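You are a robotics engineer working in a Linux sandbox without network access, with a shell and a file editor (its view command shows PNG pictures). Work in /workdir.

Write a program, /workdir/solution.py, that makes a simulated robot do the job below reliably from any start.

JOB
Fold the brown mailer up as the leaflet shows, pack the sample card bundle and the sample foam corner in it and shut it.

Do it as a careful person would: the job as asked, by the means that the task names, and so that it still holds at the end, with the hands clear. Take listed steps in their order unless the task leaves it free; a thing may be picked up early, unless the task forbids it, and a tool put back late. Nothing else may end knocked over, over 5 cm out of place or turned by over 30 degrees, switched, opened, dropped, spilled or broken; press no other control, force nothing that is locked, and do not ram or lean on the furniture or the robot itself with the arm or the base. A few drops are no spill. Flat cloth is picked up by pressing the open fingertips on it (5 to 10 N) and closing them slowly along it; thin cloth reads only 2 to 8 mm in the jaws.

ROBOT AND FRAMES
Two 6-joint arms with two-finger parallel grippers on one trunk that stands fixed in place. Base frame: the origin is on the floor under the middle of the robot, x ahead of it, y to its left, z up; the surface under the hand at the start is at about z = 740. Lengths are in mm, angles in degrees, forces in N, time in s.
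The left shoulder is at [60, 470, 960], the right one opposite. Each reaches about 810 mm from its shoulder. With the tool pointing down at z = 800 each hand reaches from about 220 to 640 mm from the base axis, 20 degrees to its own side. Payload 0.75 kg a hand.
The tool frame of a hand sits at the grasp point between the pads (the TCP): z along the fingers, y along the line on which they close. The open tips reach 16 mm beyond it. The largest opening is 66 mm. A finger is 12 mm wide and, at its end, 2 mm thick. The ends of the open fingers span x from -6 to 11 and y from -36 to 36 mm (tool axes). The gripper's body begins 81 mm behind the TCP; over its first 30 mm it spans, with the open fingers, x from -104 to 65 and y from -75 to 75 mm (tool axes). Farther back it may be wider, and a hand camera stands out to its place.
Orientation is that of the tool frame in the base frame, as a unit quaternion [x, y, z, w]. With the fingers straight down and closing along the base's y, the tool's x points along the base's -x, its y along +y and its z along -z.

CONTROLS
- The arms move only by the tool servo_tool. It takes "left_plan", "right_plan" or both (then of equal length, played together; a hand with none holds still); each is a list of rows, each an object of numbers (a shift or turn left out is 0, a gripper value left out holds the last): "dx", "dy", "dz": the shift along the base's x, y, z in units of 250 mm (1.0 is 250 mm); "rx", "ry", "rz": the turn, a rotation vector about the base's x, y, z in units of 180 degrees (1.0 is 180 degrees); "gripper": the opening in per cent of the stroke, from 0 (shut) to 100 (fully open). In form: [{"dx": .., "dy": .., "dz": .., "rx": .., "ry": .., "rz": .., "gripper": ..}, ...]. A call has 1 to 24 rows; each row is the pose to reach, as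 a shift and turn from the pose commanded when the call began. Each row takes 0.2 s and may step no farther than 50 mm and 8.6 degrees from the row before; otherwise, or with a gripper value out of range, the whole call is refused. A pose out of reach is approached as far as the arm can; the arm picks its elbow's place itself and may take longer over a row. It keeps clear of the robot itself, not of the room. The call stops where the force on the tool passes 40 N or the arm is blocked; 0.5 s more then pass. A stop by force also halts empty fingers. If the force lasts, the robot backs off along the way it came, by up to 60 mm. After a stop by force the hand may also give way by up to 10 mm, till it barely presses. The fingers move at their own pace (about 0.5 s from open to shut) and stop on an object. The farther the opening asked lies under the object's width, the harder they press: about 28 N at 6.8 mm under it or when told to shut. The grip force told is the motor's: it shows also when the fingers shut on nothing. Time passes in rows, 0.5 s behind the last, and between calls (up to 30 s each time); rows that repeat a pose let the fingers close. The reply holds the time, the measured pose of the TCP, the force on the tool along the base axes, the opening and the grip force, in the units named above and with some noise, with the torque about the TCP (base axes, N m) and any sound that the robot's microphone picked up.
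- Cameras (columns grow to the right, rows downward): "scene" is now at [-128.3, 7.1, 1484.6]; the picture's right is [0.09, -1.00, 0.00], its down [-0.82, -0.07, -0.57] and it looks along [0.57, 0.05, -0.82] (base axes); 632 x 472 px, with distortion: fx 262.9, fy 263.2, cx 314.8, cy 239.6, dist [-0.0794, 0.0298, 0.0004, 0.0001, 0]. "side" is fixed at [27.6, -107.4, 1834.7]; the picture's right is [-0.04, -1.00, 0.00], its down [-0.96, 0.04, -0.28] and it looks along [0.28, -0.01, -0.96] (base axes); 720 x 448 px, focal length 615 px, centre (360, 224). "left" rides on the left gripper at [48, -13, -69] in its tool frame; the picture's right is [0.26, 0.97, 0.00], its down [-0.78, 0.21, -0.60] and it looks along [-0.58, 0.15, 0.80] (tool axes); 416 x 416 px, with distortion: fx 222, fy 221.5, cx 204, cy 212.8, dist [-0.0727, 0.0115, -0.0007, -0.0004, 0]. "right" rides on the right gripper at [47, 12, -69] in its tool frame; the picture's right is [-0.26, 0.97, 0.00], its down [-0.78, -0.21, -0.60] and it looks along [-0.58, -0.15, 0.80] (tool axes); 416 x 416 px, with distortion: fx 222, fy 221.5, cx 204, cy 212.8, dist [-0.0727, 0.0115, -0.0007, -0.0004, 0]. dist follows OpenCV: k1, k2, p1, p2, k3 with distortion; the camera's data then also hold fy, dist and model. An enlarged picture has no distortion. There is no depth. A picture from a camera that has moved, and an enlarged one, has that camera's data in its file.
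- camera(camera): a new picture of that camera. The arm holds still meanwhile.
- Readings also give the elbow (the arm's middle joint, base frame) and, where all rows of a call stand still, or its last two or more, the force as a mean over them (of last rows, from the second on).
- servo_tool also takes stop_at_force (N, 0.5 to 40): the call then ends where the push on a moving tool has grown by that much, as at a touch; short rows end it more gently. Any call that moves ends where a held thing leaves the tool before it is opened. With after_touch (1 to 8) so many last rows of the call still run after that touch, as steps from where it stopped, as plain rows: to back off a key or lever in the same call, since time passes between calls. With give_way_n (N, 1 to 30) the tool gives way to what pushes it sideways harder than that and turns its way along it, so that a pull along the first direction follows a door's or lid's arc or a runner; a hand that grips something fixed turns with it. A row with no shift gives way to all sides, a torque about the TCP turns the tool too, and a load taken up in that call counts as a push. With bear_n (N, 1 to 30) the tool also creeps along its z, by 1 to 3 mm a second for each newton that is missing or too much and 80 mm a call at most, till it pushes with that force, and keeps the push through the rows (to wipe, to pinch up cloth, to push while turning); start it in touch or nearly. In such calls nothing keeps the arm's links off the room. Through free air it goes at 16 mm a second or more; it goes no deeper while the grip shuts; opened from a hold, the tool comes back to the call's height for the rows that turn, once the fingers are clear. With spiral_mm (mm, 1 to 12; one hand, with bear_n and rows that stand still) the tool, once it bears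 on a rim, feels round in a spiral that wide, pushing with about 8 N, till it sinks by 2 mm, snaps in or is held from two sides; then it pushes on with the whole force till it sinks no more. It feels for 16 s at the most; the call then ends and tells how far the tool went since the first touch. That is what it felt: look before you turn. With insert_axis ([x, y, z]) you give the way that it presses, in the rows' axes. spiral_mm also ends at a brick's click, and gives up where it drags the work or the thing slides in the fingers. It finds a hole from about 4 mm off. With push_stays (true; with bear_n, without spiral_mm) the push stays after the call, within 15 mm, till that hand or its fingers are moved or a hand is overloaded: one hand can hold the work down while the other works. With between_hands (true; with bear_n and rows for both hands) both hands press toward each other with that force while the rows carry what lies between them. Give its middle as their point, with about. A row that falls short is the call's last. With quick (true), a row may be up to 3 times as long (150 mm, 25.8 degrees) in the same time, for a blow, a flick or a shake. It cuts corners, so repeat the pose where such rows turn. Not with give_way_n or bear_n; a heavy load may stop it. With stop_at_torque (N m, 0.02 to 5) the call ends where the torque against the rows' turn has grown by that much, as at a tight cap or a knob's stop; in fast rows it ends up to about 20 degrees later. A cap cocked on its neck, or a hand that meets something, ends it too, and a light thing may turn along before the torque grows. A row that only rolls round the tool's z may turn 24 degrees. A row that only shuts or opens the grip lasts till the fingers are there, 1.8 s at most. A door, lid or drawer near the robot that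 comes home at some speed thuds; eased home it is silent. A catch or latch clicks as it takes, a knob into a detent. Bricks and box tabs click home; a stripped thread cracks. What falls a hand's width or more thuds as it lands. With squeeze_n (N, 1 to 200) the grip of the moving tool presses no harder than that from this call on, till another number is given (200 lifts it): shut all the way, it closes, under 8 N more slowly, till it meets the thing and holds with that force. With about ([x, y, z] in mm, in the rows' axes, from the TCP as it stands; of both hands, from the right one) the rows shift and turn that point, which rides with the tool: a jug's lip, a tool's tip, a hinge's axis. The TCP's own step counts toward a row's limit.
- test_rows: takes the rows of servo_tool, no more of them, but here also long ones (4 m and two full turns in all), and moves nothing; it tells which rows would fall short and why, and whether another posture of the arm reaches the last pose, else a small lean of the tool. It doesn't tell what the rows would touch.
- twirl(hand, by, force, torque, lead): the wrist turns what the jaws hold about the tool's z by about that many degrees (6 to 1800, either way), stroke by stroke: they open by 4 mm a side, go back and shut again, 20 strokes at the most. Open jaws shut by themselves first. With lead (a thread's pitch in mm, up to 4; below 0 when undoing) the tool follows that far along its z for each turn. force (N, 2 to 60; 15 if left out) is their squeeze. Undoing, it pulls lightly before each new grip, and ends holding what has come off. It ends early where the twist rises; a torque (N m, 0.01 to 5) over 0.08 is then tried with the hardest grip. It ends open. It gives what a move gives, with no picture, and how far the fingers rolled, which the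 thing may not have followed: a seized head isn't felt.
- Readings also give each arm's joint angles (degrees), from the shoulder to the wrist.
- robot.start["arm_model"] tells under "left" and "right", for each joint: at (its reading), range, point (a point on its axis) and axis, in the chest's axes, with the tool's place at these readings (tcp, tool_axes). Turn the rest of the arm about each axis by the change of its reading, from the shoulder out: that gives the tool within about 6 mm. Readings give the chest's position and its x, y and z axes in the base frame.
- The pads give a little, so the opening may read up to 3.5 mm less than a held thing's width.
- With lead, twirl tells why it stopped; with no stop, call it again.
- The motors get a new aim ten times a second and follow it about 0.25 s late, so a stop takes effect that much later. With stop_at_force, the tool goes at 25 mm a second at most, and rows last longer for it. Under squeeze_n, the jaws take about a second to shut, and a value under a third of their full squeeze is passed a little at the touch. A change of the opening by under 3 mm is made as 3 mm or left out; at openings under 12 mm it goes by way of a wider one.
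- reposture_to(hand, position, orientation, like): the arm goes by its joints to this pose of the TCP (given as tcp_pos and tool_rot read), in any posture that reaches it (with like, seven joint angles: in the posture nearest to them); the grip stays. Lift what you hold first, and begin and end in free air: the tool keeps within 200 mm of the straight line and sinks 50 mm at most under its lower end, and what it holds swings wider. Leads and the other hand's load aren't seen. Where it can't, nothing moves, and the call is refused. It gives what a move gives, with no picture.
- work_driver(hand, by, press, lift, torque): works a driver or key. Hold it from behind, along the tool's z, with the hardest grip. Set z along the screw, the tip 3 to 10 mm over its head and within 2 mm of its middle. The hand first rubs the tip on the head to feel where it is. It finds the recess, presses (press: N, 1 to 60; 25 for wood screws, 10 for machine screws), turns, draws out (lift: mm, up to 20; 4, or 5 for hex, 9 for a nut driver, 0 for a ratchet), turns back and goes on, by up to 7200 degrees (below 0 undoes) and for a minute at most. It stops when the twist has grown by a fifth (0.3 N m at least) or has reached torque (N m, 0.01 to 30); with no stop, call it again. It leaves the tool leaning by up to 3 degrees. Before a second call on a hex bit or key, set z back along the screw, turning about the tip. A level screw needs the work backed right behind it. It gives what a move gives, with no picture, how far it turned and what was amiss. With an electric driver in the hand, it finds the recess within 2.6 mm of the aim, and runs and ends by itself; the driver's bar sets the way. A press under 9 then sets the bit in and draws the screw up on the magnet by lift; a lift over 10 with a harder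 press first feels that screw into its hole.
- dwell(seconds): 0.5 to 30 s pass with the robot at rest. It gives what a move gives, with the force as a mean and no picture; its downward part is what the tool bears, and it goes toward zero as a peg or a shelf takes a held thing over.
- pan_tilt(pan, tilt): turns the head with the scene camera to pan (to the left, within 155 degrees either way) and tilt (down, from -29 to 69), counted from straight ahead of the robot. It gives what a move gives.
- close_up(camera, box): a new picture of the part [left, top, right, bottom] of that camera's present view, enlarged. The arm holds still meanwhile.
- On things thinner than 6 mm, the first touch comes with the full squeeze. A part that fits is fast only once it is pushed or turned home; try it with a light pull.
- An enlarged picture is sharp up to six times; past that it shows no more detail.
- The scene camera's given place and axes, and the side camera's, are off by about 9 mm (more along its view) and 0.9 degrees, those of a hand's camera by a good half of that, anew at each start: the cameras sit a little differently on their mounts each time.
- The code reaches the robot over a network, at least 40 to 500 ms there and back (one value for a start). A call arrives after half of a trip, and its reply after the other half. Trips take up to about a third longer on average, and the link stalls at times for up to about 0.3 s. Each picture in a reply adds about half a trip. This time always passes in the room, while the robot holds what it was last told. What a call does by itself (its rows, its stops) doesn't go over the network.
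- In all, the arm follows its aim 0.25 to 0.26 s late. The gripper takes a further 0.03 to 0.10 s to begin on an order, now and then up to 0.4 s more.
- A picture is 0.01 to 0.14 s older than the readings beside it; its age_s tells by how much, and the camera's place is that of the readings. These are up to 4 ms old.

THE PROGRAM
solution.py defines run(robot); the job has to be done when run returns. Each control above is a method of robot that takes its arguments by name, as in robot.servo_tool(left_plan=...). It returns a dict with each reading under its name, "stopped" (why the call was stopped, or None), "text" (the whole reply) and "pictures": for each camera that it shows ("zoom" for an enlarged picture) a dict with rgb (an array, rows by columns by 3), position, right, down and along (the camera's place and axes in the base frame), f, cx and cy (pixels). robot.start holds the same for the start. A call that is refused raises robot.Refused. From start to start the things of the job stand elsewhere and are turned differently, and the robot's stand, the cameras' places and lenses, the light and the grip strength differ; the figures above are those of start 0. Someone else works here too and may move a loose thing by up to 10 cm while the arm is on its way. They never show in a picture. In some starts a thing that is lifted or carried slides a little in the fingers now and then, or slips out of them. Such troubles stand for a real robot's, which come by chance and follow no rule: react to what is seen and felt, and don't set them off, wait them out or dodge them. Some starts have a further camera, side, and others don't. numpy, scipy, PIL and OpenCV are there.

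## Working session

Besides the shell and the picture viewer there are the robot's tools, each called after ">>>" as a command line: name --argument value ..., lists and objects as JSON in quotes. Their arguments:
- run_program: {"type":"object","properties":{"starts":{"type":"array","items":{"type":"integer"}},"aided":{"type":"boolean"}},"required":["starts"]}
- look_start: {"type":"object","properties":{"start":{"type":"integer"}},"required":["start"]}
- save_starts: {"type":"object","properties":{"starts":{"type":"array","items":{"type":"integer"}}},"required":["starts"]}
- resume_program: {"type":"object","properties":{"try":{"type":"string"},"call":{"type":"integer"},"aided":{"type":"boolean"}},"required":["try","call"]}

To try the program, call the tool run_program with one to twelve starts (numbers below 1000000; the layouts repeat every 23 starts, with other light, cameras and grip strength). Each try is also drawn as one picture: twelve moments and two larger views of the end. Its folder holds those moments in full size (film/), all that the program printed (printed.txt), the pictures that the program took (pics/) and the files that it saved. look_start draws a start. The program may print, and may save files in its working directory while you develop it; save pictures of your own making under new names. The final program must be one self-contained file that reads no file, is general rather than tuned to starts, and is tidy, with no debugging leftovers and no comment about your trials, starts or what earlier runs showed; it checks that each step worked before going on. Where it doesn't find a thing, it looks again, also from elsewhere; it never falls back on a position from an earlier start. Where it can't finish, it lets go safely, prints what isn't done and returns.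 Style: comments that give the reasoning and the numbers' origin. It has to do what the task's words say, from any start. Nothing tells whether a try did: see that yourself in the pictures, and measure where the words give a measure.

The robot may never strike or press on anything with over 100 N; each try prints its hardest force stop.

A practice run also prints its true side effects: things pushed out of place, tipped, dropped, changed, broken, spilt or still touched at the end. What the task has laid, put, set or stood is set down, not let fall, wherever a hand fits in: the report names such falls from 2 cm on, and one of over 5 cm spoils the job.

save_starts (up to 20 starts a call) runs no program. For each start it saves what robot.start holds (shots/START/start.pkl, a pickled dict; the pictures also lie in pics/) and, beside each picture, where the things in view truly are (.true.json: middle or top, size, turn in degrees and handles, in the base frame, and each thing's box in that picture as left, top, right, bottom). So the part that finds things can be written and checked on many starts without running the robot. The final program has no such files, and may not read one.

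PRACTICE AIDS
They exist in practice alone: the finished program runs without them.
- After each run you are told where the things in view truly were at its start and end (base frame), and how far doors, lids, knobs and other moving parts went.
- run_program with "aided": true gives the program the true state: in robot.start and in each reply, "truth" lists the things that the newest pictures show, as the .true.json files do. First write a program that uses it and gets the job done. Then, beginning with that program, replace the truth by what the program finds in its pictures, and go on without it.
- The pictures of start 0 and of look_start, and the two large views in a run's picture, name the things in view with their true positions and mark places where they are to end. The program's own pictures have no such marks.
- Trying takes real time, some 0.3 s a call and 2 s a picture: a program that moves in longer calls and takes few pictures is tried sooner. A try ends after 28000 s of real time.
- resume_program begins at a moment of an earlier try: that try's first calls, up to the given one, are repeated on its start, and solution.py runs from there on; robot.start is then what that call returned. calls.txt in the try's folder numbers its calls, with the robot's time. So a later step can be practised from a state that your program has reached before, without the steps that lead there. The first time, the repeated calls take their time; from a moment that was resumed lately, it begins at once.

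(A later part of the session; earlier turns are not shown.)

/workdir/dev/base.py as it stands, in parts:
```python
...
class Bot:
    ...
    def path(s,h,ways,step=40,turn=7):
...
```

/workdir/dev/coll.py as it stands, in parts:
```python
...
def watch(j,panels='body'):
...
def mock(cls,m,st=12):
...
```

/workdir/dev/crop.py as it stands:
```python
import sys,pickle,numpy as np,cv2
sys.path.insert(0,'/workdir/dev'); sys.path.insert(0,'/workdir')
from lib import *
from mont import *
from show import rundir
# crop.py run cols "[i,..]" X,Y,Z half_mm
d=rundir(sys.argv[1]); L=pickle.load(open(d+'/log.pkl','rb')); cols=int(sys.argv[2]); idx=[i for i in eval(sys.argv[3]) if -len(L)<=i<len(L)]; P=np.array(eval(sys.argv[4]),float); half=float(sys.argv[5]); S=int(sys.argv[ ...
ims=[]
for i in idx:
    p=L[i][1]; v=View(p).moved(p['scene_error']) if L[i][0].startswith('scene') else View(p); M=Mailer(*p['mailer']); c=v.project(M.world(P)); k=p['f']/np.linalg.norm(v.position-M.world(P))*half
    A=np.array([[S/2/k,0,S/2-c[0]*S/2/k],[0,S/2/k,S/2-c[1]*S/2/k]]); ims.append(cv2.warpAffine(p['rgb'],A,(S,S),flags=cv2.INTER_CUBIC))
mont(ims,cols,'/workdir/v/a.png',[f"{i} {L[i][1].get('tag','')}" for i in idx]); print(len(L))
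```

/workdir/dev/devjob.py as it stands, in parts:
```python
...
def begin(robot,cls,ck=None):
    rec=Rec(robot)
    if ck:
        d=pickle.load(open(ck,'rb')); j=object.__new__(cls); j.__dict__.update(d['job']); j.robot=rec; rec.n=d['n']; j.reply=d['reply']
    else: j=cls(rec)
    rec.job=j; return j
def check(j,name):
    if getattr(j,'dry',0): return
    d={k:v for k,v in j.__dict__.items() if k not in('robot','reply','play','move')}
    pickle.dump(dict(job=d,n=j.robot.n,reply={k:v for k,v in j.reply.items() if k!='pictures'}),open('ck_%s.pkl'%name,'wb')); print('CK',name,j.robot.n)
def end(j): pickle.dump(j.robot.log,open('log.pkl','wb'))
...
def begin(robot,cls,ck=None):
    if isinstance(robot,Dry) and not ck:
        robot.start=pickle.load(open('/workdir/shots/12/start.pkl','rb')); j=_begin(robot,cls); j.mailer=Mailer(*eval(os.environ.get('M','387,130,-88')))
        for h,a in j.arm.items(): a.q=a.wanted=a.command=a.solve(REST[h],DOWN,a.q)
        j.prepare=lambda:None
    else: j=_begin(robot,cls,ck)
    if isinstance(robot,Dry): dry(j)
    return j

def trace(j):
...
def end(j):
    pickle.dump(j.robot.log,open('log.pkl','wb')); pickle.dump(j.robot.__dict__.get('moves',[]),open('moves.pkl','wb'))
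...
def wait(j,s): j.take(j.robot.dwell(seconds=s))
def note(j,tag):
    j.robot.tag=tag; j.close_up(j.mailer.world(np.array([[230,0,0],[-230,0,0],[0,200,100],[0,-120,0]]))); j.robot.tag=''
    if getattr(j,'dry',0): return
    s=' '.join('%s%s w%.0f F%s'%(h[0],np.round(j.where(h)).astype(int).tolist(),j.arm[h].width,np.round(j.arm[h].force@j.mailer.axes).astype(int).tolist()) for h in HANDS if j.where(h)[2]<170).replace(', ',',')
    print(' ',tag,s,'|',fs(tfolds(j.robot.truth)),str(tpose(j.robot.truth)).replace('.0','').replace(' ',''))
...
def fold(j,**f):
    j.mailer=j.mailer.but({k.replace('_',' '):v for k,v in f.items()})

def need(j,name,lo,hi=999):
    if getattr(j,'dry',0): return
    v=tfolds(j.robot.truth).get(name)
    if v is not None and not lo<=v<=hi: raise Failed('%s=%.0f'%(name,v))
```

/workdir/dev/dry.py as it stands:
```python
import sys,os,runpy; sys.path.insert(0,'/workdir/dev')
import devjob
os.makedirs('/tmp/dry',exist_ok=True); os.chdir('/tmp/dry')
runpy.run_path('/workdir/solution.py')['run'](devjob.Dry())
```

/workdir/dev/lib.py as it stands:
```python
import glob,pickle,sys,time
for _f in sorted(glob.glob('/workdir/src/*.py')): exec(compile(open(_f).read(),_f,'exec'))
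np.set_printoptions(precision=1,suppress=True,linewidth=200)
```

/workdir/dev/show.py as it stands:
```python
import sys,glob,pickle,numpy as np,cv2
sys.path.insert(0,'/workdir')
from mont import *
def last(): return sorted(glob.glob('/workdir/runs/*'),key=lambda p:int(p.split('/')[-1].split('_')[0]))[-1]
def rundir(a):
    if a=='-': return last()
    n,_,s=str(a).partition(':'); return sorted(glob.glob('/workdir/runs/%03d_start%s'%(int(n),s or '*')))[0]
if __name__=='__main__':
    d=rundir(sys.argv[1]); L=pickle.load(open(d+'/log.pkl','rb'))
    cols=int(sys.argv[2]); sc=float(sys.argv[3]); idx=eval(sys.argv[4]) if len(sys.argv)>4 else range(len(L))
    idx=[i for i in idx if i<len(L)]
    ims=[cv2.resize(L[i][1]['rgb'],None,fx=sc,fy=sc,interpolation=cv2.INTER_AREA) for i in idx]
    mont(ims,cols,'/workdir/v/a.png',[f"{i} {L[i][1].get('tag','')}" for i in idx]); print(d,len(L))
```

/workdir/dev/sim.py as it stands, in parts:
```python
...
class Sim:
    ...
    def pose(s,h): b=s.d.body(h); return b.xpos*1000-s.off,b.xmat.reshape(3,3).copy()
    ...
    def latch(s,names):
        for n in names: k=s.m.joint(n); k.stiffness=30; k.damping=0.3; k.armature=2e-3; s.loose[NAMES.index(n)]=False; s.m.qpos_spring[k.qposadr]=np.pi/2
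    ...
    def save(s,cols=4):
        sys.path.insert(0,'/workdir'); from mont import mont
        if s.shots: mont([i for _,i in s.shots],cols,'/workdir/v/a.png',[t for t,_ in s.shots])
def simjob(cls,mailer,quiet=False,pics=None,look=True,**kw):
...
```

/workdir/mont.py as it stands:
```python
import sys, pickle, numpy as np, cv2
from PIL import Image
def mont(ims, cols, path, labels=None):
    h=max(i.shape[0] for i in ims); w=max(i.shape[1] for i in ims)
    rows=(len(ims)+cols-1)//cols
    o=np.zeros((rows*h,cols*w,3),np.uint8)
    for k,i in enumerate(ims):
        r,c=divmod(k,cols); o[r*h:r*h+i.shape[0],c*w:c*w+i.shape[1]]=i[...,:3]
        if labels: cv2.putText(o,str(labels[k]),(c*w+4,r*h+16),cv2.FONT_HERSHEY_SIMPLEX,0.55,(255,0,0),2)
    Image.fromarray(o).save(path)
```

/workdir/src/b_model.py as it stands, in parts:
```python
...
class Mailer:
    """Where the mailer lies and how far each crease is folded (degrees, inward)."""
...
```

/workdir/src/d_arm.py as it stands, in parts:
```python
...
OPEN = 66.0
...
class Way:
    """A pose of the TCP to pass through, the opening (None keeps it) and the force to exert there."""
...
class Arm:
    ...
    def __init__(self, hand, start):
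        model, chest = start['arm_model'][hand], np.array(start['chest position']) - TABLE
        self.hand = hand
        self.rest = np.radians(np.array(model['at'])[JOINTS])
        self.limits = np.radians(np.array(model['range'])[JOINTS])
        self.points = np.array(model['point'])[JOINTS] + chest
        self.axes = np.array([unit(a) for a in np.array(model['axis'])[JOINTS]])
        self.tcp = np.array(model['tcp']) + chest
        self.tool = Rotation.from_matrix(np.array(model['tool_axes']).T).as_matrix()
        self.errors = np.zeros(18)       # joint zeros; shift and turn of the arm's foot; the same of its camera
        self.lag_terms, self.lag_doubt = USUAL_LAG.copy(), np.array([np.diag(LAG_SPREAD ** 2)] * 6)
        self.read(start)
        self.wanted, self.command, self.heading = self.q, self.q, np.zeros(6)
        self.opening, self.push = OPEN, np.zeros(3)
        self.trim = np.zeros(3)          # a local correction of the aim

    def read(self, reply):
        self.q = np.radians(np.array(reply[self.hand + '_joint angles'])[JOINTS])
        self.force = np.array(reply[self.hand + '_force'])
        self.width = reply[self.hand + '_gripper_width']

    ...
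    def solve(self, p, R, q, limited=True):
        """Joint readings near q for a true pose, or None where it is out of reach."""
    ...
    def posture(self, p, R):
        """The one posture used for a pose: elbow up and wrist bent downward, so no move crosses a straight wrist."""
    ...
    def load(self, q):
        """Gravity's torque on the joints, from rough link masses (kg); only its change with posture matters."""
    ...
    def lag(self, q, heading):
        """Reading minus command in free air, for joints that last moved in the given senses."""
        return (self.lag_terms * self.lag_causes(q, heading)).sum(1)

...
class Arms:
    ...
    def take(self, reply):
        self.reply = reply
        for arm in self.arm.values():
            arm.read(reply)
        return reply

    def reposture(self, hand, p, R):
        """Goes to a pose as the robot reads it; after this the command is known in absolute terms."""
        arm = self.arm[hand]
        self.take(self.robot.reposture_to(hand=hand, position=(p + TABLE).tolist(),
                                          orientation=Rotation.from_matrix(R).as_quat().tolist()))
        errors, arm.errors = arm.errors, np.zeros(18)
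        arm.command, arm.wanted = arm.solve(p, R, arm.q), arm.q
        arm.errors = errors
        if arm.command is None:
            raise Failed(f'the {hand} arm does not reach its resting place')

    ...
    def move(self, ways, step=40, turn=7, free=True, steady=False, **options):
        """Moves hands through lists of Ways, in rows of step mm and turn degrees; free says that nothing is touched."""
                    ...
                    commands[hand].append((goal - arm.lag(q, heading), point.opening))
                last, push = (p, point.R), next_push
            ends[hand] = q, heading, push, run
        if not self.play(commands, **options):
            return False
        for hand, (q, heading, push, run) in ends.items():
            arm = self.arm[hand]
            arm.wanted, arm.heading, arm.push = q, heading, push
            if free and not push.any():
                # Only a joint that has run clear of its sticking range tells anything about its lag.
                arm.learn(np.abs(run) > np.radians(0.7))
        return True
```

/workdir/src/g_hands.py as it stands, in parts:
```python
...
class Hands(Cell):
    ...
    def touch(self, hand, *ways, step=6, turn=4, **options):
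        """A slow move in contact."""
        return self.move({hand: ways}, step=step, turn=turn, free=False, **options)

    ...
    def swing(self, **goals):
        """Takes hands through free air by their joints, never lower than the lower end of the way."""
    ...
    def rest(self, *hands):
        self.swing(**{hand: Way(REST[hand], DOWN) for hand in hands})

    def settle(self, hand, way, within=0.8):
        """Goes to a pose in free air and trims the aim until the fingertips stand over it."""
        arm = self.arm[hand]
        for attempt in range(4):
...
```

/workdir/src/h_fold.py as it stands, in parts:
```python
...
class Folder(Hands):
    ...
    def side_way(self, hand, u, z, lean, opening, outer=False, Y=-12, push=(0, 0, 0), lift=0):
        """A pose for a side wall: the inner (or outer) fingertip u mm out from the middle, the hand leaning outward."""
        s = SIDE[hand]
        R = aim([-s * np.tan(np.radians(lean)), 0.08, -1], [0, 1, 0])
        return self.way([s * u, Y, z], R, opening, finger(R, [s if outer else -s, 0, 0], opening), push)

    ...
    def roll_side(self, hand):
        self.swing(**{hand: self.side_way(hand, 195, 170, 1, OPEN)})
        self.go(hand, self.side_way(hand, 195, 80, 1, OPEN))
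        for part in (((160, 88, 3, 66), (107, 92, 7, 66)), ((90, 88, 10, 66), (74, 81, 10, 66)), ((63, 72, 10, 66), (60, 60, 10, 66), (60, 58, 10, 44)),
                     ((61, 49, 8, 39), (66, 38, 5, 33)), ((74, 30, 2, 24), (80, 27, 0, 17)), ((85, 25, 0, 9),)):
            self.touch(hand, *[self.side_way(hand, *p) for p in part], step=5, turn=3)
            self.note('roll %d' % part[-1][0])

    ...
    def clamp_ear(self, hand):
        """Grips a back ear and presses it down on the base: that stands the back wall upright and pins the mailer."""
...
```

```bash
cd /workdir; cat > solution.py <<'E'
import sys; sys.path.insert(0,'/workdir/dev')
from devjob import *
from coll import *
def run(robot):
    j=begin(robot,Folder,'/workdir/runs/055_start12/ck_rraised.pkl')
    L=pickle.load(open('/workdir/runs/051_start12/ck_ri.pkl','rb'))['job']['arm']
    def show(t):
        for h in HANDS:
            a=j.arm[h]; print(t,h,'q-cmd',np.degrees(a.q-a.command).round(2).tolist(),'lag',np.degrees(a.lag(a.q,a.heading)).round(2).tolist(),'off',a.pose()[0]-a.pose(a.wanted)[0])
    for h in HANDS: j.arm[h].lag_terms=L[h].lag_terms; j.arm[h].learn=lambda k:0
    show('before')
    for h in HANDS: j.reposture(h,REST[h]+[0,0,30],DOWN)
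    show('repost')
    j.move({h:[Way(REST[h]+[60,0,-50],DOWN)] for h in HANDS}); show('moved')
    j.move({h:[Way(REST[h],DOWN)] for h in HANDS}); show('moved')
    # force stop on the table, far from the mailer
    j.move({'right':[Way([300,-400,30],DOWN,0)]}); show('low')
    a=j.arm['right']; c0=a.command
    r=j.take(j.robot.servo_tool(right_plan=[dict(dz=-0.02*i) for i in range(1,12)],stop_at_force=14)); print(r['text'][:400])
    for h in HANDS: j.arm[h].command=j.arm[h].q; j.arm[h].wanted=j.arm[h].q
    show('stopped'); j.wait(1); show('waited')
    j.move({h:[Way(REST[h]+[60,0,-50],DOWN)] for h in HANDS}); show('moved')
    j.move({h:[Way(REST[h],DOWN)] for h in HANDS}); show('moved')
    for h in HANDS: j.reposture(h,REST[h]+[0,0,30],DOWN)
    j.move({h:[Way(REST[h]+[60,0,-50],DOWN)] for h in HANDS}); show('moved')
E
```

```text
(no output)
```

>>> resume_program --try "055_start12" --call 281 --aided true

```text
start 12: the program ran to its end; ended at 587 s after 12 calls; force stops 0; side effects: none; picture: runs/056_start12/film.png
truly, at the start (base frame, mm): brown mailer middle [387.0, 130.0, 741.0], turned -88.0 degrees; sample card bundle middle [391.0, 453.0, 748.0], turned 55.0 degrees; brown mailer inside top [391.0, 130.0, 743.0], turned -88.0 degrees; sample foam corner middle [531.0, -172.0, 748.0], turned 33.0 degrees; brown mailer right wall top middle [391.0, -30.0, 741.0], turned to 0.0 degrees (shut 90.0, open 0.0); brown mailer right inner wall middle [392.0, -64.0, 741.0], turned to 0.0 degrees (shut 90.0, open 0.0); brown mailer right outer wall middle [391.0, 5.0, 741.0], turned to -0.0 degrees (shut 90.0, open 0.0); brown mailer right front ear middle [304.0, 13.0, 741.0], turned to -0.0 degrees (shut 90.0, open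 0.0); brown mailer right back ear middle [477.0, 18.0, 741.0], turned to 0.0 degrees (shut 90.0, open 0.0); brown mailer front wall middle [300.0, 128.0, 741.0], turned to 0.0 degrees (shut 90.0, open 0.0); brown mailer back wall middle [475.0, 132.0, 741.0], turned to -0.0 degrees (shut 90.0, open 0.0); brown mailer left wall top middle [383.0, 290.0, 741.0], turned to 0.0 degrees (shut 90.0, open 0.0); brown mailer left outer wall middle [384.0, 255.0, 741.0], turned to -0.0 degrees (shut 90.0, open 0.0); brown mailer left inner wall middle [382.0, 324.0, 741.0], turned to 0.0 degrees (shut 90.0, open 0.0); brown mailer left front ear middle [298.0, 243.0, 741.0], turned to -0.0 degrees (shut 90.0, open 0.0); brown mailer right lid wing middle [565.0, 30.0, 741.0], turned to 0.0 degrees (shut 90.0, open 0.0)
truly, at the end (base frame, mm): brown mailer middle [391.0, 34.0, 741.0], turned -86.0 degrees; sample card bundle middle [391.0, 453.0, 748.0], turned 55.0 degrees; brown mailer inside top [395.0, 34.0, 743.0], turned -86.0 degrees; sample foam corner middle [531.0, -172.0, 748.0], turned 33.0 degrees; brown mailer left inner wall middle [378.0, 224.0, 755.0], turned to 24.0 degrees (shut 90.0, open 0.0); brown mailer left wall top middle [380.0, 193.0, 742.0], turned to 0.2 degrees (shut 90.0, open 0.0); brown mailer right inner wall middle [402.0, -126.0, 813.0], turned to 27.6 degrees (shut 90.0, open 0.0); brown mailer left outer wall middle [383.0, 158.0, 742.0], turned to 0.3 degrees (shut 90.0, open 0.0); brown mailer left lid wing middle [511.0, 147.0, 836.0], turned to 1.2 degrees (shut 90.0, open 0.0); brown mailer left back ear middle [439.0, 131.0, 780.0], turned to 81.8 degrees (shut 90.0, open 0.0); brown mailer left front ear middle [347.0, 119.0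, 776.0], turned to 93.2 degrees (shut 90.0, open 0.0); brown mailer right wall top middle [401.0, -112.0, 783.0], turned to 1.3 degrees (shut 90.0, open 0.0); brown mailer right outer wall middle [400.0, -84.0, 761.0], turned to 38.1 degrees (shut 90.0, open 0.0); brown mailer right front ear middle [359.0, -58.0, 776.0], turned to 91.3 degrees (shut 90.0, open 0.0); brown mailer right back ear middle [453.0, -58.0, 780.0], turned to 77.3 degrees (shut 90.0, open 0.0); brown mailer right lid wing middle [526.0, -63.0, 836.0], turned to -0.2 degrees (shut 90.0, open 0.0)
truly, parts that move: brown mailer right wall top turns from 90 (shut) to 0 (open) degrees: 0 at the start, -0.9 to 4 on the way, 1.3 at the end; brown mailer right inner wall turns from 90 (shut) to 0 (open) degrees: 0 at the start, 0 to 34.9 on the way, 27.6 at the end; brown mailer right outer wall turns from 90 (shut) to 0 (open) degrees: -0 at the start, -0 to 80.2 on the way, 38.1 at the end; brown mailer right front ear turns from 90 (shut) to 0 (open) degrees: -0 at the start, -0 to 91.3 on the way, 91.3 at the end; brown mailer right back ear turns from 90 (shut) to 0 (open) degrees: 0 at the start, 0 to 83.2 on the way, 77.3 at the end; brown mailer front wall turns from 90 (shut) to 0 (open) degrees: 0 at the start, 0 to 78.1 on the way, 78.1 at the end; brown mailer back wall turns from 90 (shut) to 0 (open) degrees: -0 at the start, -0 to 53.7 on the way, 53.6 at the end; brown mailer left wall top turns from 90 (shut) to 0 (open) degrees: 0 at the start, 0 to 0.2 on the way, 0.2 at the end
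, -0.19] lag [0.36, 0.67, 0.13, 0.15, -0.04, 0.42] off [0. 0. 0.]
moved left q-cmd [0.45, -0.1, 1.31, -0.14, -0.12, 0.23] lag [0.3, 0.21, 0.92, -0.15, 0.18, 0.56] off [-1.3 -0.6 -0.1]
moved right q-cmd [0.44, -0.05, 0.97, -0.19, 0.57, 0.36] lag [0.36, 0.14, 1.05, -0.31, 0.23, 0.42] off [-0.6  0.6  1.4]
moved left q-cmd [0.07, 0.84, 0.47, -0.39, -0.6, 0.01] lag [-0.32, 0.87, 0.06, -0.43, -0.11, -0.37] off [-1.  -1.6 -1.8]
moved right q-cmd [-0.18, 0.78, -0.13, -0.24, -0.05, 0.22] lag [-0.22, 0.68, 0.11, -0.31, -0.04, -0.27] off [1.2 0.7 0.7]
low left q-cmd [0.07, 0.64, 0.57, -0.39, -0.4, 0.21] lag [-0.32, 0.87, 0.06, -0.43, -0.11, -0.37] off [-2.2 -1.3 -1.4]
low right q-cmd [0.21, -0.11, -0.78, 0.35, 1.14, -0.39] lag [0.36, 0.13, -0.25, 0.15, 0.23, -0.27] off [1.9 0.1 2.2]
STOP 287 stopped in row 5 (right hand): the force on the tool changed by as much as was asked; the commanded pose now lies on the row's line, as far along as the tool got
time: 577.7
left_tcp_pos: [294.1, 401.5, 950.6]
left_tool_rot: [-0.017, 1.0, 0.005, -0.014]
left_force: [0.8, -0.9, -0.4]
left_wrist_torque: [0.01, -0.01, -0.01]
left_gripper_width: 0.0
left_grip_force: 25.7
left_joint angles: [16.4, -16.3, 0.0, 128.7, -0.1, 69.4, 18.4]
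left_elbow: [34.1, 478.1, 1265.0]
right_tcp_pos: [299.7, -403.0, 756.3]
right_tool_rot: [0.017, 1.0, 0.004, -0.009]
right_force: 
stopped left q-cmd [0.0, 0.0, 0.0, 0.0, 0.0, 0.0] lag [-0.32, 0.87, 0.06, -0.43, -0.11, -0.37] off [0. 0. 0.]
stopped right q-cmd [0.0, 0.0, 0.0, 0.0, 0.0, 0.0] lag [0.36, 0.14, -0.3, 0.15, 0.23, -0.27] off [0. 0. 0.]
waited left q-cmd [0.0, 0.0, 0.0, 0.0, 0.0, 0.0] lag [-0.32, 0.87, 0.06, -0.43, -0.11, -0.37] off [0. 0. 0.]
waited right q-cmd [0.0, 0.0, 0.0, 0.0, 0.0, -0.1] lag [0.36, 0.14, -0.3, 0.15, 0.23, -0.27] off [-0.  0.  0.]
moved left q-cmd [0.05, -0.39, 1.01, 0.13, -0.02, 0.14] lag [0.3, 0.21, 0.92, 0.03, 0.19, 0.56] off [1.  0.8 2.8]
moved right q-cmd [0.44, 0.74, 0.96, -0.17, -1.0, 0.06] lag [0.36, 1.02, 1.05, -0.09, -0.03, 0.42] off [4.  1.1 2. ]
moved left q-cmd [-0.73, 0.74, -0.43, -0.21, -0.2, -0.69] lag [-0.32, 0.87, 0.07, -0.25, -0.1, -0.37] off [3.4 0.8 3. ]
moved right q-cmd [-0.58, 0.98, -0.73, 0.04, -0.85, -0.68] lag [-0.22, 0.7, 0.12, -0.23, -0.03, -0.27] off [7.3 1.3 2.8]
moved left q-cmd [0.15, -0.1, 1.11, 0.16, 0.18, -0.06] lag [0.3, 0.21, 0.92, 0.26, 0.18, 0.56] off [-0.6  1.2  0.8]
moved right q-cmd [0.74, 0.05, 1.17, -0.29, 0.27, 0.66] lag [0.36, 0.14, 1.05, -0.31, 0.23, 0.42] off [-1.2  1.8 -0.1]
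```

```bash
cd /workdir; python3 - <<'E'
import re
p='src/d_arm.py'; s=open(p).read()
s=s.replace("""            for arm in self.arm.values():
                arm.command = arm.q
""","""            for arm in self.arm.values():
                arm.command, arm.synced = arm.q - arm.lag(arm.q, 0), False
""")
s=s.replace("""        self.opening, self.push = OPEN, np.zeros(3)
""","""        self.opening, self.push, self.synced = OPEN, np.zeros(3), False
""")
s=s.replace("""        arm.errors = errors
        if arm.command is None:""","""        arm.errors, arm.synced = errors, True
        if arm.command is None:""")
s=s.replace("if free and not push.any():","if free and arm.synced and not push.any():")
open(p,'w').write(s)
p='src/g_hands.py'; s=open(p).read()
s=s.replace("""        self.swing(**{hand: Way(REST[hand], DOWN) for hand in hands})
""","""        self.swing(**{hand: Way(REST[hand], DOWN) for hand in hands})
        for hand in hands:
            if not self.arm[hand].synced:
                self.reposture(hand, REST[hand], DOWN)
""")
open(p,'w').write(s)
p='dev/devjob.py'; s=open(p).read()
s+='''
def resync(j):
    if getattr(j,'dry',0):
        for a in j.arm.values(): a.synced=True
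        return
    L=pickle.load(open('/workdir/runs/051_start12/ck_ri.pkl','rb'))['job']['arm']
    for h in HANDS: j.arm[h].lag_terms=L[h].lag_terms; j.arm[h].lag_doubt=L[h].lag_doubt; j.reposture(h,REST[h],DOWN)
'''
s=s.replace("j.robot=rec; rec.n=d['n']; j.reply=d['reply']","j.robot=rec; rec.n=d['n']; j.reply=d['reply']; [a.__dict__.setdefault('synced',True) for a in j.arm.values()]")
open(p,'w').write(s)
p='dev/coll.py'; s=open(p).read()
s=s.replace("a.q=a.wanted=a.command=a.solve(REST[h],DOWN,a.q)\n","a.q=a.wanted=a.command=a.solve(REST[h],DOWN,a.q); a.synced=True\n")
open(p,'w').write(s)
E
sed -i 's/a.q=a.wanted=a.command=a.solve(REST\[h\],DOWN,a.q)$/a.q=a.wanted=a.command=a.solve(REST[h],DOWN,a.q); a.synced=True/' dev/devjob.py
cat > solution.py <<'E'
import sys; sys.path.insert(0,'/workdir/dev')
from devjob import *
from coll import *
def run(robot):
    j=begin(robot,Folder,'/workdir/runs/055_start12/ck_rraised.pkl'); resync(j)
    if getattr(j,'dry',0): watch(j)
    try:
        trace(j)
        j.clamp_ear('left'); fold(j,back=90); need(j,'back',84); check(j,'clamped')
        j.roll_side('right'); check(j,'rolled')
    except Failed as e: print('FAILED',e)
    finally: end(j)
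E
python3 dev/dry.py
```

```text
(no output)
```

>>> resume_program --try "055_start12" --call 281 --aided true

```text
start 12: the program ran to its end; ended at 615 s after 24 calls; force stops 0; side effects: sample box left dust is still touched; sample box left back ear is still touched; sample box right side is still touched; sample box right inner is still touched; picture: runs/057_start12/film.png
truly, at the start (base frame, mm): brown mailer middle [387.0, 130.0, 741.0], turned -88.0 degrees; sample card bundle middle [391.0, 453.0, 748.0], turned 55.0 degrees; brown mailer inside top [391.0, 130.0, 743.0], turned -88.0 degrees; sample foam corner middle [531.0, -172.0, 748.0], turned 33.0 degrees; brown mailer right wall top middle [391.0, -30.0, 741.0], turned to 0.0 degrees (shut 90.0, open 0.0); brown mailer right inner wall middle [392.0, -64.0, 741.0], turned to 0.0 degrees (shut 90.0, open 0.0); brown mailer right outer wall middle [391.0, 5.0, 741.0], turned to -0.0 degrees (shut 90.0, open 0.0); brown mailer right front ear middle [304.0, 13.0, 741.0], turned to -0.0 degrees (shut 90.0, open 0.0); brown mailer right back ear middle [477.0, 18.0, 741.0], turned to 0.0 degrees (shut 90.0, open 0.0); brown mailer front wall middle [300.0, 128.0, 741.0], turned to 0.0 degrees (shut 90.0, open 0.0); brown mailer back wall middle [475.0, 132.0, 741.0], turned to -0.0 degrees (shut 90.0, open 0.0); brown mailer left wall top middle [383.0, 290.0, 741.0], turned to 0.0 degrees (shut 90.0, open 0.0); brown mailer left outer wall middle [384.0, 255.0, 741.0], turned to -0.0 degrees (shut 90.0, open 0.0); brown mailer left inner wall middle [382.0, 324.0, 741.0], turned to 0.0 degrees (shut 90.0, open 0.0); brown mailer left front ear middle [298.0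, 243.0, 741.0], turned to -0.0 degrees (shut 90.0, open 0.0); brown mailer right lid wing middle [565.0, 30.0, 741.0], turned to 0.0 degrees (shut 90.0, open 0.0)
truly, at the end (base frame, mm): brown mailer middle [391.0, 34.0, 741.0], turned -85.0 degrees; sample card bundle middle [391.0, 453.0, 748.0], turned 55.0 degrees; brown mailer inside top [395.0, 34.0, 743.0], turned -85.0 degrees; sample foam corner middle [531.0, -172.0, 748.0], turned 33.0 degrees; brown mailer left back ear middle [414.0, 126.0, 771.0], turned to 89.2 degrees (shut 90.0, open 0.0); brown mailer right wall top middle [399.0, -56.0, 807.0], turned to 51.8 degrees (shut 90.0, open 0.0); brown mailer right inner wall middle [398.0, -51.0, 778.0], turned to 123.2 degrees (shut 90.0, open 0.0); brown mailer right outer wall middle [399.0, -59.0, 773.0], turned to 90.4 degrees (shut 90.0, open 0.0); brown mailer right front ear middle [362.0, -59.0, 775.0], turned to 90.0 degrees (shut 90.0, open 0.0); brown mailer right back ear middle [429.0, -53.0, 771.0], turned to 90.2 degrees (shut 90.0, open 0.0); brown mailer left outer wall middle [381.0, 158.0, 742.0], turned to 0.3 degrees (shut 90.0, open 0.0); brown mailer left front ear middle [347.0, 119.0, 775.0], turned to 93.1 degrees (shut 90.0, open 0.0); brown mailer left wall top middle [378.0, 193.0, 742.0], turned to 0.2 degrees (shut 90.0, open 0.0); brown mailer right lid wing middle [457.0, -66.0, 860.0], turned to -1.5 degrees (shut 90.0, open 0.0); brown mailer back wall middle [447.0, 38.0, 773.0], turned to 91.4 degrees (shut 90.0, open 0.0); brown mailer left lid wing middle [440.0, 143.0, 860.0], turned to -1.8 degrees (shut 90.0, open 0.0)
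truly, parts that move: brown mailer right wall top turns from 90 (shut) to 0 (open) degrees: 0 at the start, 0 to 51.8 on the way, 51.8 at the end; brown mailer right inner wall turns from 90 (shut) to 0 (open) degrees: 0 at the start, 0 to 130.5 on the way, 123.2 at the end; brown mailer right outer wall turns from 90 (shut) to 0 (open) degrees: -0 at the start, -0 to 90.5 on the way, 90.4 at the end; brown mailer right front ear turns from 90 (shut) to 0 (open) degrees: -0 at the start, -0 to 99 on the way, 90 at the end; brown mailer right back ear turns from 90 (shut) to 0 (open) degrees: 0 at the start, 0 to 90.6 on the way, 90.2 at the end; brown mailer front wall turns from 90 (shut) to 0 (open) degrees: 0 at the start, 0 to 78.1 on the way, 78.1 at the end; brown mailer back wall turns from 90 (shut) to 0 (open) degrees: -0 at the start, -0 to 92.4 on the way, 91.4 at the end; brown mailer left wall top turns from 90 (shut) to 0 (open) degrees: 0 at the start, 0 to 0.2 on the way, 0.2 at the end
  gripped l[-91,41,37] w2 F[1,0,7] | back=54 front=78 lbe=90 lfe=93 li=24 rbe=77 rfe=91 [392,33,-86,0]
  clamped l[-92,20,17] w2 F[0,-1,16] | back=91 front=78 lbe=89 lfe=93 li=24 lid=-3 rbe=86 rfe=91 [391,32,-85,0]
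CK clamped 290
  roll 107 l[-92,19,16] w2 F[0,0,16] r[143,-9,88] w66 F[2,-1,2] | back=92 lbe=89 lfe=93 lw=-2 rbe=89 rfe=91 ri=41 ro=69 rt=6 [391,32,-85,0]
  roll 74 l[-92,19,16] w2 F[1,0,15] r[109,-8,78] w66 F[5,-4,4] | back=92 lbe=89 lfe=93 lw=-2 rbe=89 rfe=91 ri=57 ro=86 rt=12 rw=-4 [391,32,-85,0]
  roll 60 l[-92,20,17] w2 F[-1,0,17] r[82,-7,57] w44 F[2,0,3] | back=92 lbe=89 lfe=93 lw=-2 rbe=89 rfe=91 ri=103 ro=84 rt=11 rw=-2 [391,32,-85,0]
  roll 66 l[-93,20,16] w2 F[0,0,18] r[76,-7,54] w36 F[5,-5,17] | back=92 lbe=89 lfe=93 lw=-2 rbe=90 rfe=99 ri=118 ro=89 rw=-2 [391,32,-85,0]
  roll 80 l[-93,21,17] w2 F[0,1,15] r[83,-6,43] w19 F[5,-5,16] | back=92 lbe=89 lfe=93 lw=-2 rbe=90 rfe=90 ri=129 ro=90 rt=26 [391,34,-85,0]
  roll 85 l[-93,21,17] w2 F[-1,-1,18] r[87,-6,38] w11 F[2,-1,15] | back=92 lbe=89 lfe=93 lw=-2 rbe=90 rfe=90 ri=124 ro=90 rt=50 [391,34,-85,0]
CK rolled 305
```

```bash
cd /workdir; python3 dev/crop.py 057 4 "[1,2,3,4,5,6,7]" "(90,0,60)" 85; ls runs/057_start12 runs/057_start12/film | head -40
```

```text
8
runs/057_start12:
calls.txt
ck_clamped.pkl
ck_rolled.pkl
film
film.png
log.pkl
moves.pkl
pics
printed.txt
solution.py

runs/057_start12/film:
00_568s.png
01_568s.png
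02_568s.png
03_602s.png
04_602s.png
05_602s.png
06_602s.png
07_602s.png
08_602s.png
09_615s.png
10_615s.png
11_615s.png
```

View /workdir/v/a.png

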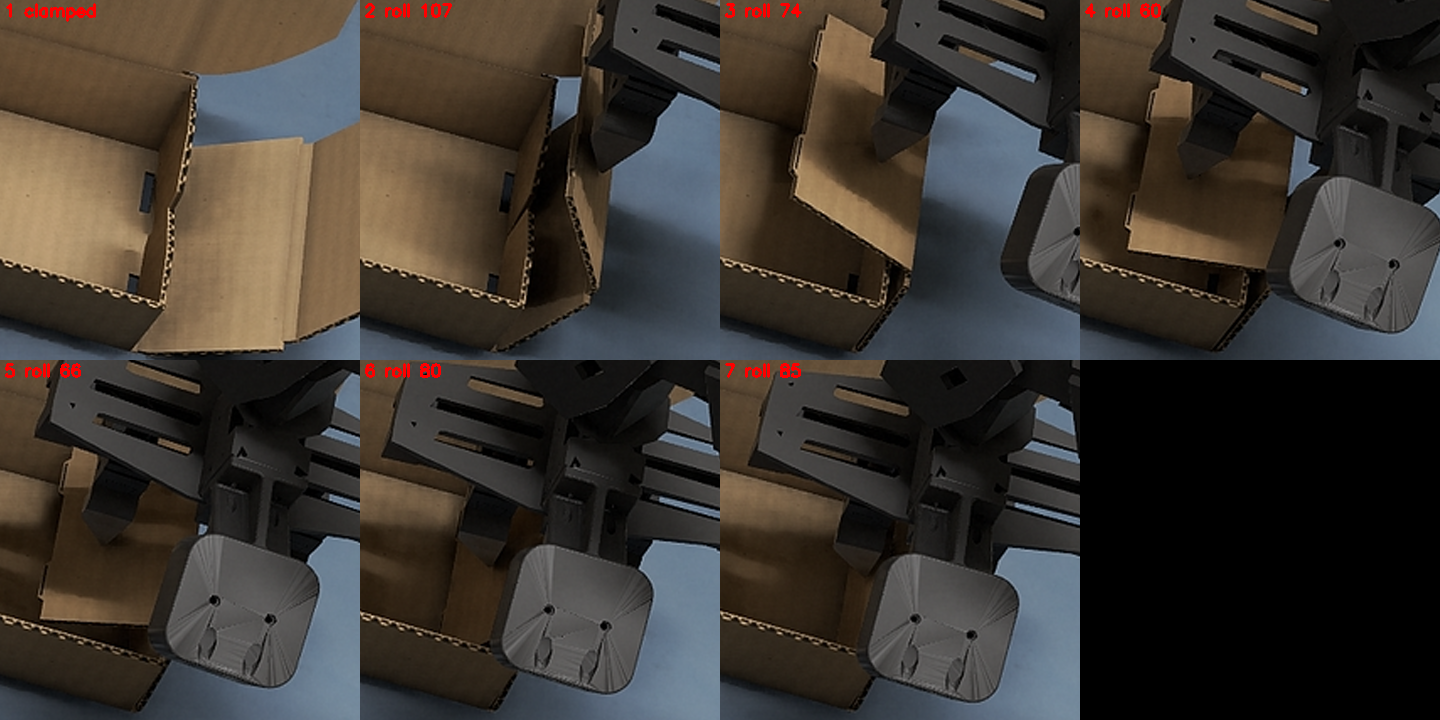

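```bash
cd /workdir; cat > solution.py <<'E'
import sys; sys.path.insert(0,'/workdir/dev')
from devjob import *
from coll import *
def run(robot):
    j=begin(robot,Folder,'/workdir/runs/057_start12/ck_rolled.pkl')
    if getattr(j,'dry',0): watch(j)
    try:
        trace(j); h='right'
        def W(u,z,lean,g,F=0): return j.side_way(h,u,z,lean,g,push=(0,0,-F))
        j.touch(h,W(87,25,0,5),W(87,25,0,5)); j.note('squeeze %.0f'%j.reply['right_grip_force'])
        j.touch(h,W(87,25,0,5,10)); j.note('down')
        j.touch(h,W(88,25,-6,5,10)); j.note('tilt')
        j.touch(h,W(88,25,-10,0,10)); j.note('tilt')
        j.touch(h,W(87,28,0,0,10)); j.note('back')
        j.touch(h,W(75,35,0,30)); j.note('open')
        j.touch(h,W(65,50,0,50),W(65,120,0,50),step=15); j.note('up')
        check(j,'rolled2')
    except Failed as e: print('FAILED',e)
    finally: end(j)
E
python3 dev/dry.py
```

```text
   ! run:12 touch:26 arms=15(rail/rail);
   ! run:13 touch:26 arms=5(rail/rail);
   ! run:14 touch:26 arms=11(rail/rail);
```

>>> resume_program --try "057_start12" --call 305 --aided true

```text
start 12: the program ran to its end; ended at 630 s after 14 calls; force stops 0; side effects: sample box left dust is still touched; sample box left back ear is still touched; picture: runs/058_start12/film.png
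truly, at the start (base frame, mm): brown mailer middle [387.0, 130.0, 741.0], turned -88.0 degrees; sample card bundle middle [391.0, 453.0, 748.0], turned 55.0 degrees; brown mailer inside top [391.0, 130.0, 743.0], turned -88.0 degrees; sample foam corner middle [531.0, -172.0, 748.0], turned 33.0 degrees; brown mailer right wall top middle [391.0, -30.0, 741.0], turned to 0.0 degrees (shut 90.0, open 0.0); brown mailer right inner wall middle [392.0, -64.0, 741.0], turned to 0.0 degrees (shut 90.0, open 0.0); brown mailer right outer wall middle [391.0, 5.0, 741.0], turned to -0.0 degrees (shut 90.0, open 0.0); brown mailer right front ear middle [304.0, 13.0, 741.0], turned to -0.0 degrees (shut 90.0, open 0.0); brown mailer right back ear middle [477.0, 18.0, 741.0], turned to 0.0 degrees (shut 90.0, open 0.0); brown mailer front wall middle [300.0, 128.0, 741.0], turned to 0.0 degrees (shut 90.0, open 0.0); brown mailer back wall middle [475.0, 132.0, 741.0], turned to -0.0 degrees (shut 90.0, open 0.0); brown mailer left wall top middle [383.0, 290.0, 741.0], turned to 0.0 degrees (shut 90.0, open 0.0); brown mailer left outer wall middle [384.0, 255.0, 741.0], turned to -0.0 degrees (shut 90.0, open 0.0); brown mailer left inner wall middle [382.0, 324.0, 741.0], turned to 0.0 degrees (shut 90.0, open 0.0); brown mailer left front ear middle [298.0, 243.0, 741.0], turned to -0.0 degrees (shut 90.0, open 0.0); brown mailer right lid wing middle [565.0, 30.0, 741.0], turned to 0.0 degrees (shut 90.0, open 0.0)
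truly, at the end (base frame, mm): brown mailer middle [391.0, 34.0, 742.0], turned -85.0 degrees; sample card bundle middle [391.0, 453.0, 748.0], turned 55.0 degrees; brown mailer inside top [395.0, 34.0, 743.0], turned -85.0 degrees; sample foam corner middle [531.0, -172.0, 748.0], turned 33.0 degrees; brown mailer left back ear middle [414.0, 126.0, 771.0], turned to 89.1 degrees (shut 90.0, open 0.0); brown mailer left outer wall middle [381.0, 158.0, 742.0], turned to 0.3 degrees (shut 90.0, open 0.0); brown mailer left front ear middle [348.0, 119.0, 775.0], turned to 93.1 degrees (shut 90.0, open 0.0); brown mailer right inner wall middle [400.0, -70.0, 810.0], turned to 71.5 degrees (shut 90.0, open 0.0); brown mailer right lid wing middle [457.0, -66.0, 860.0], turned to -1.5 degrees (shut 90.0, open 0.0); brown mailer left wall top middle [378.0, 193.0, 742.0], turned to 0.2 degrees (shut 90.0, open 0.0); brown mailer right wall top middle [402.0, -99.0, 794.0], turned to 33.6 degrees (shut 90.0, open 0.0); brown mailer back wall middle [446.0, 38.0, 773.0], turned to 92.2 degrees (shut 90.0, open 0.0); brown mailer left lid wing middle [439.0, 143.0, 860.0], turned to -2.1 degrees (shut 90.0, open 0.0); brown mailer left inner wall middle [375.0, 224.0, 755.0], turned to 24.0 degrees (shut 90.0, open 0.0); brown mailer right front ear middle [363.0, -61.0, 775.0], turned to 86.1 degrees (shut 90.0, open 0.0); brown mailer right outer wall middle [401.0, -79.0, 766.0], turned to 51.5 degrees (shut 90.0, open 0.0)
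truly, parts that move: brown mailer right wall top turns from 90 (shut) to 0 (open) degrees: 0 at the start, 0 to 60.4 on the way, 33.6 at the end; brown mailer right inner wall turns from 90 (shut) to 0 (open) degrees: 0 at the start, 0 to 130.5 on the way, 71.5 at the end; brown mailer right outer wall turns from 90 (shut) to 0 (open) degrees: -0 at the start, -0 to 90.5 on the way, 51.5 at the end; brown mailer right front ear turns from 90 (shut) to 0 (open) degrees: -0 at the start, -0 to 99 on the way, 86.1 at the end; brown mailer right back ear turns from 90 (shut) to 0 (open) degrees: 0 at the start, 0 to 90.6 on the way, 89.5 at the end; brown mailer front wall turns from 90 (shut) to 0 (open) degrees: 0 at the start, 0 to 78.1 on the way, 78.1 at the end; brown mailer back wall turns from 90 (shut) to 0 (open) degrees: -0 at the start, -0 to 92.4 on the way, 92.2 at the end; brown mailer left wall top turns from 90 (shut) to 0 (open) degrees: 0 at the start, 0 to 0.2 on the way, 0.2 at the end
  squeeze 19 l[-93,21,17] w2 F[0,0,16] r[88,-5,34] w8 F[1,1,13] | back=91 lbe=89 lfe=93 lw=-2 rbe=90 rfe=90 ri=122 ro=90 rt=57 [391,34,-85,0]
  down l[-93,21,17] w2 F[-1,0,14] r[89,-6,33] w8 F[1,1,21] | back=91 lbe=89 lfe=93 lw=-2 rbe=90 rfe=90 ri=120 ro=90 rt=59 [391,34,-85,0]
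  tilt l[-93,21,17] w2 F[-1,-1,16] r[88,-6,33] w9 F[2,-2,19] | back=91 lbe=89 lfe=93 lw=-2 rbe=90 rfe=90 ri=120 ro=90 rt=60 [391,34,-85,0]
  tilt l[-93,21,17] w2 F[-1,0,16] r[89,-6,32] w10 F[9,-6,21] | back=91 lbe=89 lfe=93 lw=-2 rbe=90 rfe=90 ri=119 ro=90 rt=60 [391,34,-85,0]
  back l[-93,21,17] w2 F[-2,-2,18] r[88,-6,32] w8 F[-3,5,7] | back=91 lbe=89 lfe=93 lw=-2 rbe=90 rfe=90 ri=120 ro=90 rt=60 [391,34,-85,0]
  open l[-93,21,17] w2 F[-1,-1,17] r[92,-12,34] w30 F[-2,0,-2] | back=91 lbe=89 lfe=93 lw=-2 rbe=90 rfe=90 ri=116 ro=90 rt=50 [391,34,-85,0]
  up l[-93,20,16] w2 F[-1,-1,14] r[91,-10,121] w50 F[0,0,-1] | back=92 lbe=89 lfe=93 li=24 lw=-2 rfe=86 ri=72 ro=52 rt=34 [391,34,-85,0]
CK rolled2 319
```

```bash
cd /workdir; cat > dev/s3.py <<'E'
from sim import *
import coll
F0={'back':91,'front':78,'left inner':24,'right inner':27,'right outer':38,'right top':1,'left front ear':93,'right front ear':91,'left back ear':89,'right back ear':86}
def setup(quiet=False,**kw):
    m=Mailer(395,32,-86,F0)
    j=simjob(Folder,m,quiet,pics=None if quiet else dict(eye=(-60,-420,330),at=(70,0,60),fo=620),**kw)
    j.sim.latch(['back'])
    j.clamp_ear('left')
    return j
if __name__=='__main__':
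    j=setup(); j.roll_side('right'); j.sim.save()
E
time python3 dev/s3.py
```

```text
gripped  back=90 front=78 lbe=89 lfe=93 li=24 lid=-15 rbe=86 rfe=91 ri=27 ro=38 [395 31 -86 t2] | Lcam:lw=35 rbe:ro=1 Lf+:lid=14 Lf-:lw=5 Lf+:lw=1 [-81  54  68]
clamped  back=90 front=78 lbe=70 lfe=93 li=24 lo=5 lid=-12 rbe=86 rfe=91 ri=27 ro=37 [378 45 -95 t6] | Lf+:lid=5 Lcam:lw=27 Lf-:lw=3 Lf+:lw=3 rbe:ro=0 Lcam:lid=5 Lf-:lbe=8 [-92  26  18]
roll 107 back=90 front=72 lbe=72 lfe=99 li=24 lo=3 lid=-15 rbe=86 rfe=91 ri=58 ro=45 rt=12 [368 55 -101 t0] | Lf-:lbe=2 Lf-:lfe=4 Lcam:lid=4 Lcam:lw=2 Rf-:ri=1 [-96  15   8] [142 -10  89]
roll 74  back=90 front=72 lbe=74 lfe=102 li=24 lo=3 lid=-15 rbe=87 rfe=91 ri=80 ro=55 rt=17 [365 59 -104 t0] | Lf-:lfe=2 Lcam:lw=2 Lf-:lbe=0 Rf-:ri=1 [-97  14   7] [109 -10  76]
roll 60  back=90 front=72 lbe=74 lfe=104 li=24 lo=3 lid=-14 rbe=88 rfe=96 ri=94 ro=61 rt=20 rw=9 [365 61 -104 t0] | Lf-:lfe=4 Lcam:lw=5 Rf-:ri=8 Rcam:rw=2 rfe:ri=8 rbe:ro=0 Rf+:rw=3 [-99  14   7] [83 -7 65]
roll 66  back=89 front=73 lbe=74 lfe=104 li=24 lo=3 lid=-15 rbe=87 rfe=99 ri=95 ro=62 rt=20 rw=33 [367 63 -103 t0] | Lf-:lfe=4 rfe:ri=30 Lcam:lw=6 Rcam:rw=6 Rf+:rw=13 Rf-:ri=29 rbe:ro=0 [-101   16    7] [76 -1 66]
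roll 80  back=89 front=74 lbe=74 lfe=104 li=24 lo=3 lid=-16 rbe=87 rfe=102 ri=95 ro=62 rt=20 rw=71 [368 63 -103 t0] | Lf-:lfe=4 rfe:ri=26 Lcam:lw=5 Rcam:rw=6 Rf-:ri=24 Rf-:rw=9 Rf+:ri=10 [-101   17    6] [71  1 67]
roll 85  back=88 front=75 lbe=73 lfe=104 li=24 lo=3 lid=-14 rbe=87 rfe=108 ri=94 ro=64 rt=21 rw=72 [368 63 -103 t0] | Lf-:lfe=3 rfe:ri=17 Lcam:lw=2 Rcam:rw=10 Rf-:rw=22 Rf-:ri=15 Rf+:ri=22 Rf-:lid=14 Lf-:lbe=0 [-101   18    6] [69  2 67]
real	0m5.064s
user	0m4.600s
sys	0m0.176s
```

```bash
cd /workdir; cat > dev/s3.py <<'E'
from sim import *
import coll
F0={'back':91,'front':78,'left inner':24,'right inner':27,'right outer':38,'right top':1,'left front ear':93,'right front ear':91,'left back ear':89,'right back ear':86}
def setup(quiet=False,F={},**kw):
    m=Mailer(395,32,-86,F0|F)
    j=coll.mock(Folder,m); a=j.arm['left']; w=j.way([-92,20,17],aim([0,0.27,-1],[0,1,0]),3); a.q=a.wanted=a.command=a.posture(w.p,w.R); a.opening=a.width=2.6
    mk=coll.mock; coll.mock=lambda *a:j
    j=simjob(Folder,m,quiet,pics=None if quiet else dict(eye=(-60,-420,330),at=(70,0,60),fo=620),**kw); coll.mock=mk
    j.touch('left',j.way([-92,20,17],aim([0,0.27,-1],[0,1,0]),0),j.way([-92,20,17],aim([0,0.27,-1],[0,1,0]),0,push=(0,0,-14)))
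    return j
if __name__=='__main__':
    j=setup(); j.note('s'); j.roll_side('right'); j.sim.save()
E
time python3 dev/s3.py
```

```text
s        back=91 front=78 lbe=87 lfe=93 li=24 lid=-10 rbe=87 rfe=91 ri=27 ro=37 [399 33 -84 t0] | Lf-:lbe=8 Lf+:lbe=11 Lcam:lw=2 rbe:ro=1 Lf+:lfe=7 [-93  19  15]
roll 107 back=90 front=77 lbe=86 lfe=89 li=24 lw=-4 lid=-9 rbe=88 rfe=91 ri=62 ro=54 rt=14 [400 35 -82 t0] | Lf+:lfe=6 Lcam:lw=2 Lf-:lbe=9 Lf+:lbe=11 rbe:ro=1 Rf-:ri=1 [-97  15   7] [141 -12  88]
roll 74  back=90 front=77 lbe=86 lfe=89 li=24 lw=-4 lid=-9 rbe=88 rfe=91 ri=78 ro=67 rt=18 [400 36 -82 t0] | Lcam:lw=1 Lf-:lbe=8 Lf+:lbe=10 rbe:ro=0 Rf-:ri=1 [-98  15   6] [108 -11  76]
roll 60  back=90 front=77 lbe=86 lfe=89 li=24 lw=-4 lid=-9 rbe=89 rfe=94 ri=95 ro=77 rt=19 [400 37 -82 t0] | Lcam:lw=1 Lf-:lbe=9 Lf+:lbe=10 Rf-:ri=6 rbe:ro=0 rfe:ri=9 Rf+:ro=6 Rf+:rt=3 [-98  14   5] [ 82 -10  59]
roll 66  back=90 front=80 lbe=86 lfe=89 li=24 lw=-4 lid=-9 rbe=89 rfe=99 ri=114 ro=85 rt=4 [400 37 -82 t0] | rfe:ri=26 Lcam:lw=1 Lf-:lbe=9 Lf+:lbe=9 rbe:ro=0 Rf+:ro=19 Rf-:ri=14 [-98  14   4] [78 -9 56]
roll 80  back=90 front=77 lbe=86 lfe=89 li=24 lw=-4 lid=-8 rbe=89 rfe=89 ri=131 ro=90 rt=32 [400 37 -82 t0] | rfe:ri=37 Lcam:lw=1 Lf-:lbe=9 Lf+:lbe=5 rbe:ro=0 Rf+:ro=24 Rf-:ri=17 rfe:ro=2 Lf+:base=1 [-98  14   4] [83 -8 35]
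roll 85  back=90 front=78 lbe=86 lfe=89 li=24 lw=-4 lid=-8 rbe=90 rfe=90 ri=134 ro=91 rt=43 [400 37 -82 t0] | Lf+:base=2 rfe:ro=3 rfe:rt=14 rfe:ri=14 Lcam:lw=1 Lf-:lbe=9 Lf+:lbe=5 rbe:ro=2 Rf+:ro=5 Rf-:ri=5 rbe:ri=6 [-98  14   4] [86 -8 33]
real	0m5.787s
user	0m5.831s
sys	0m0.043s
```

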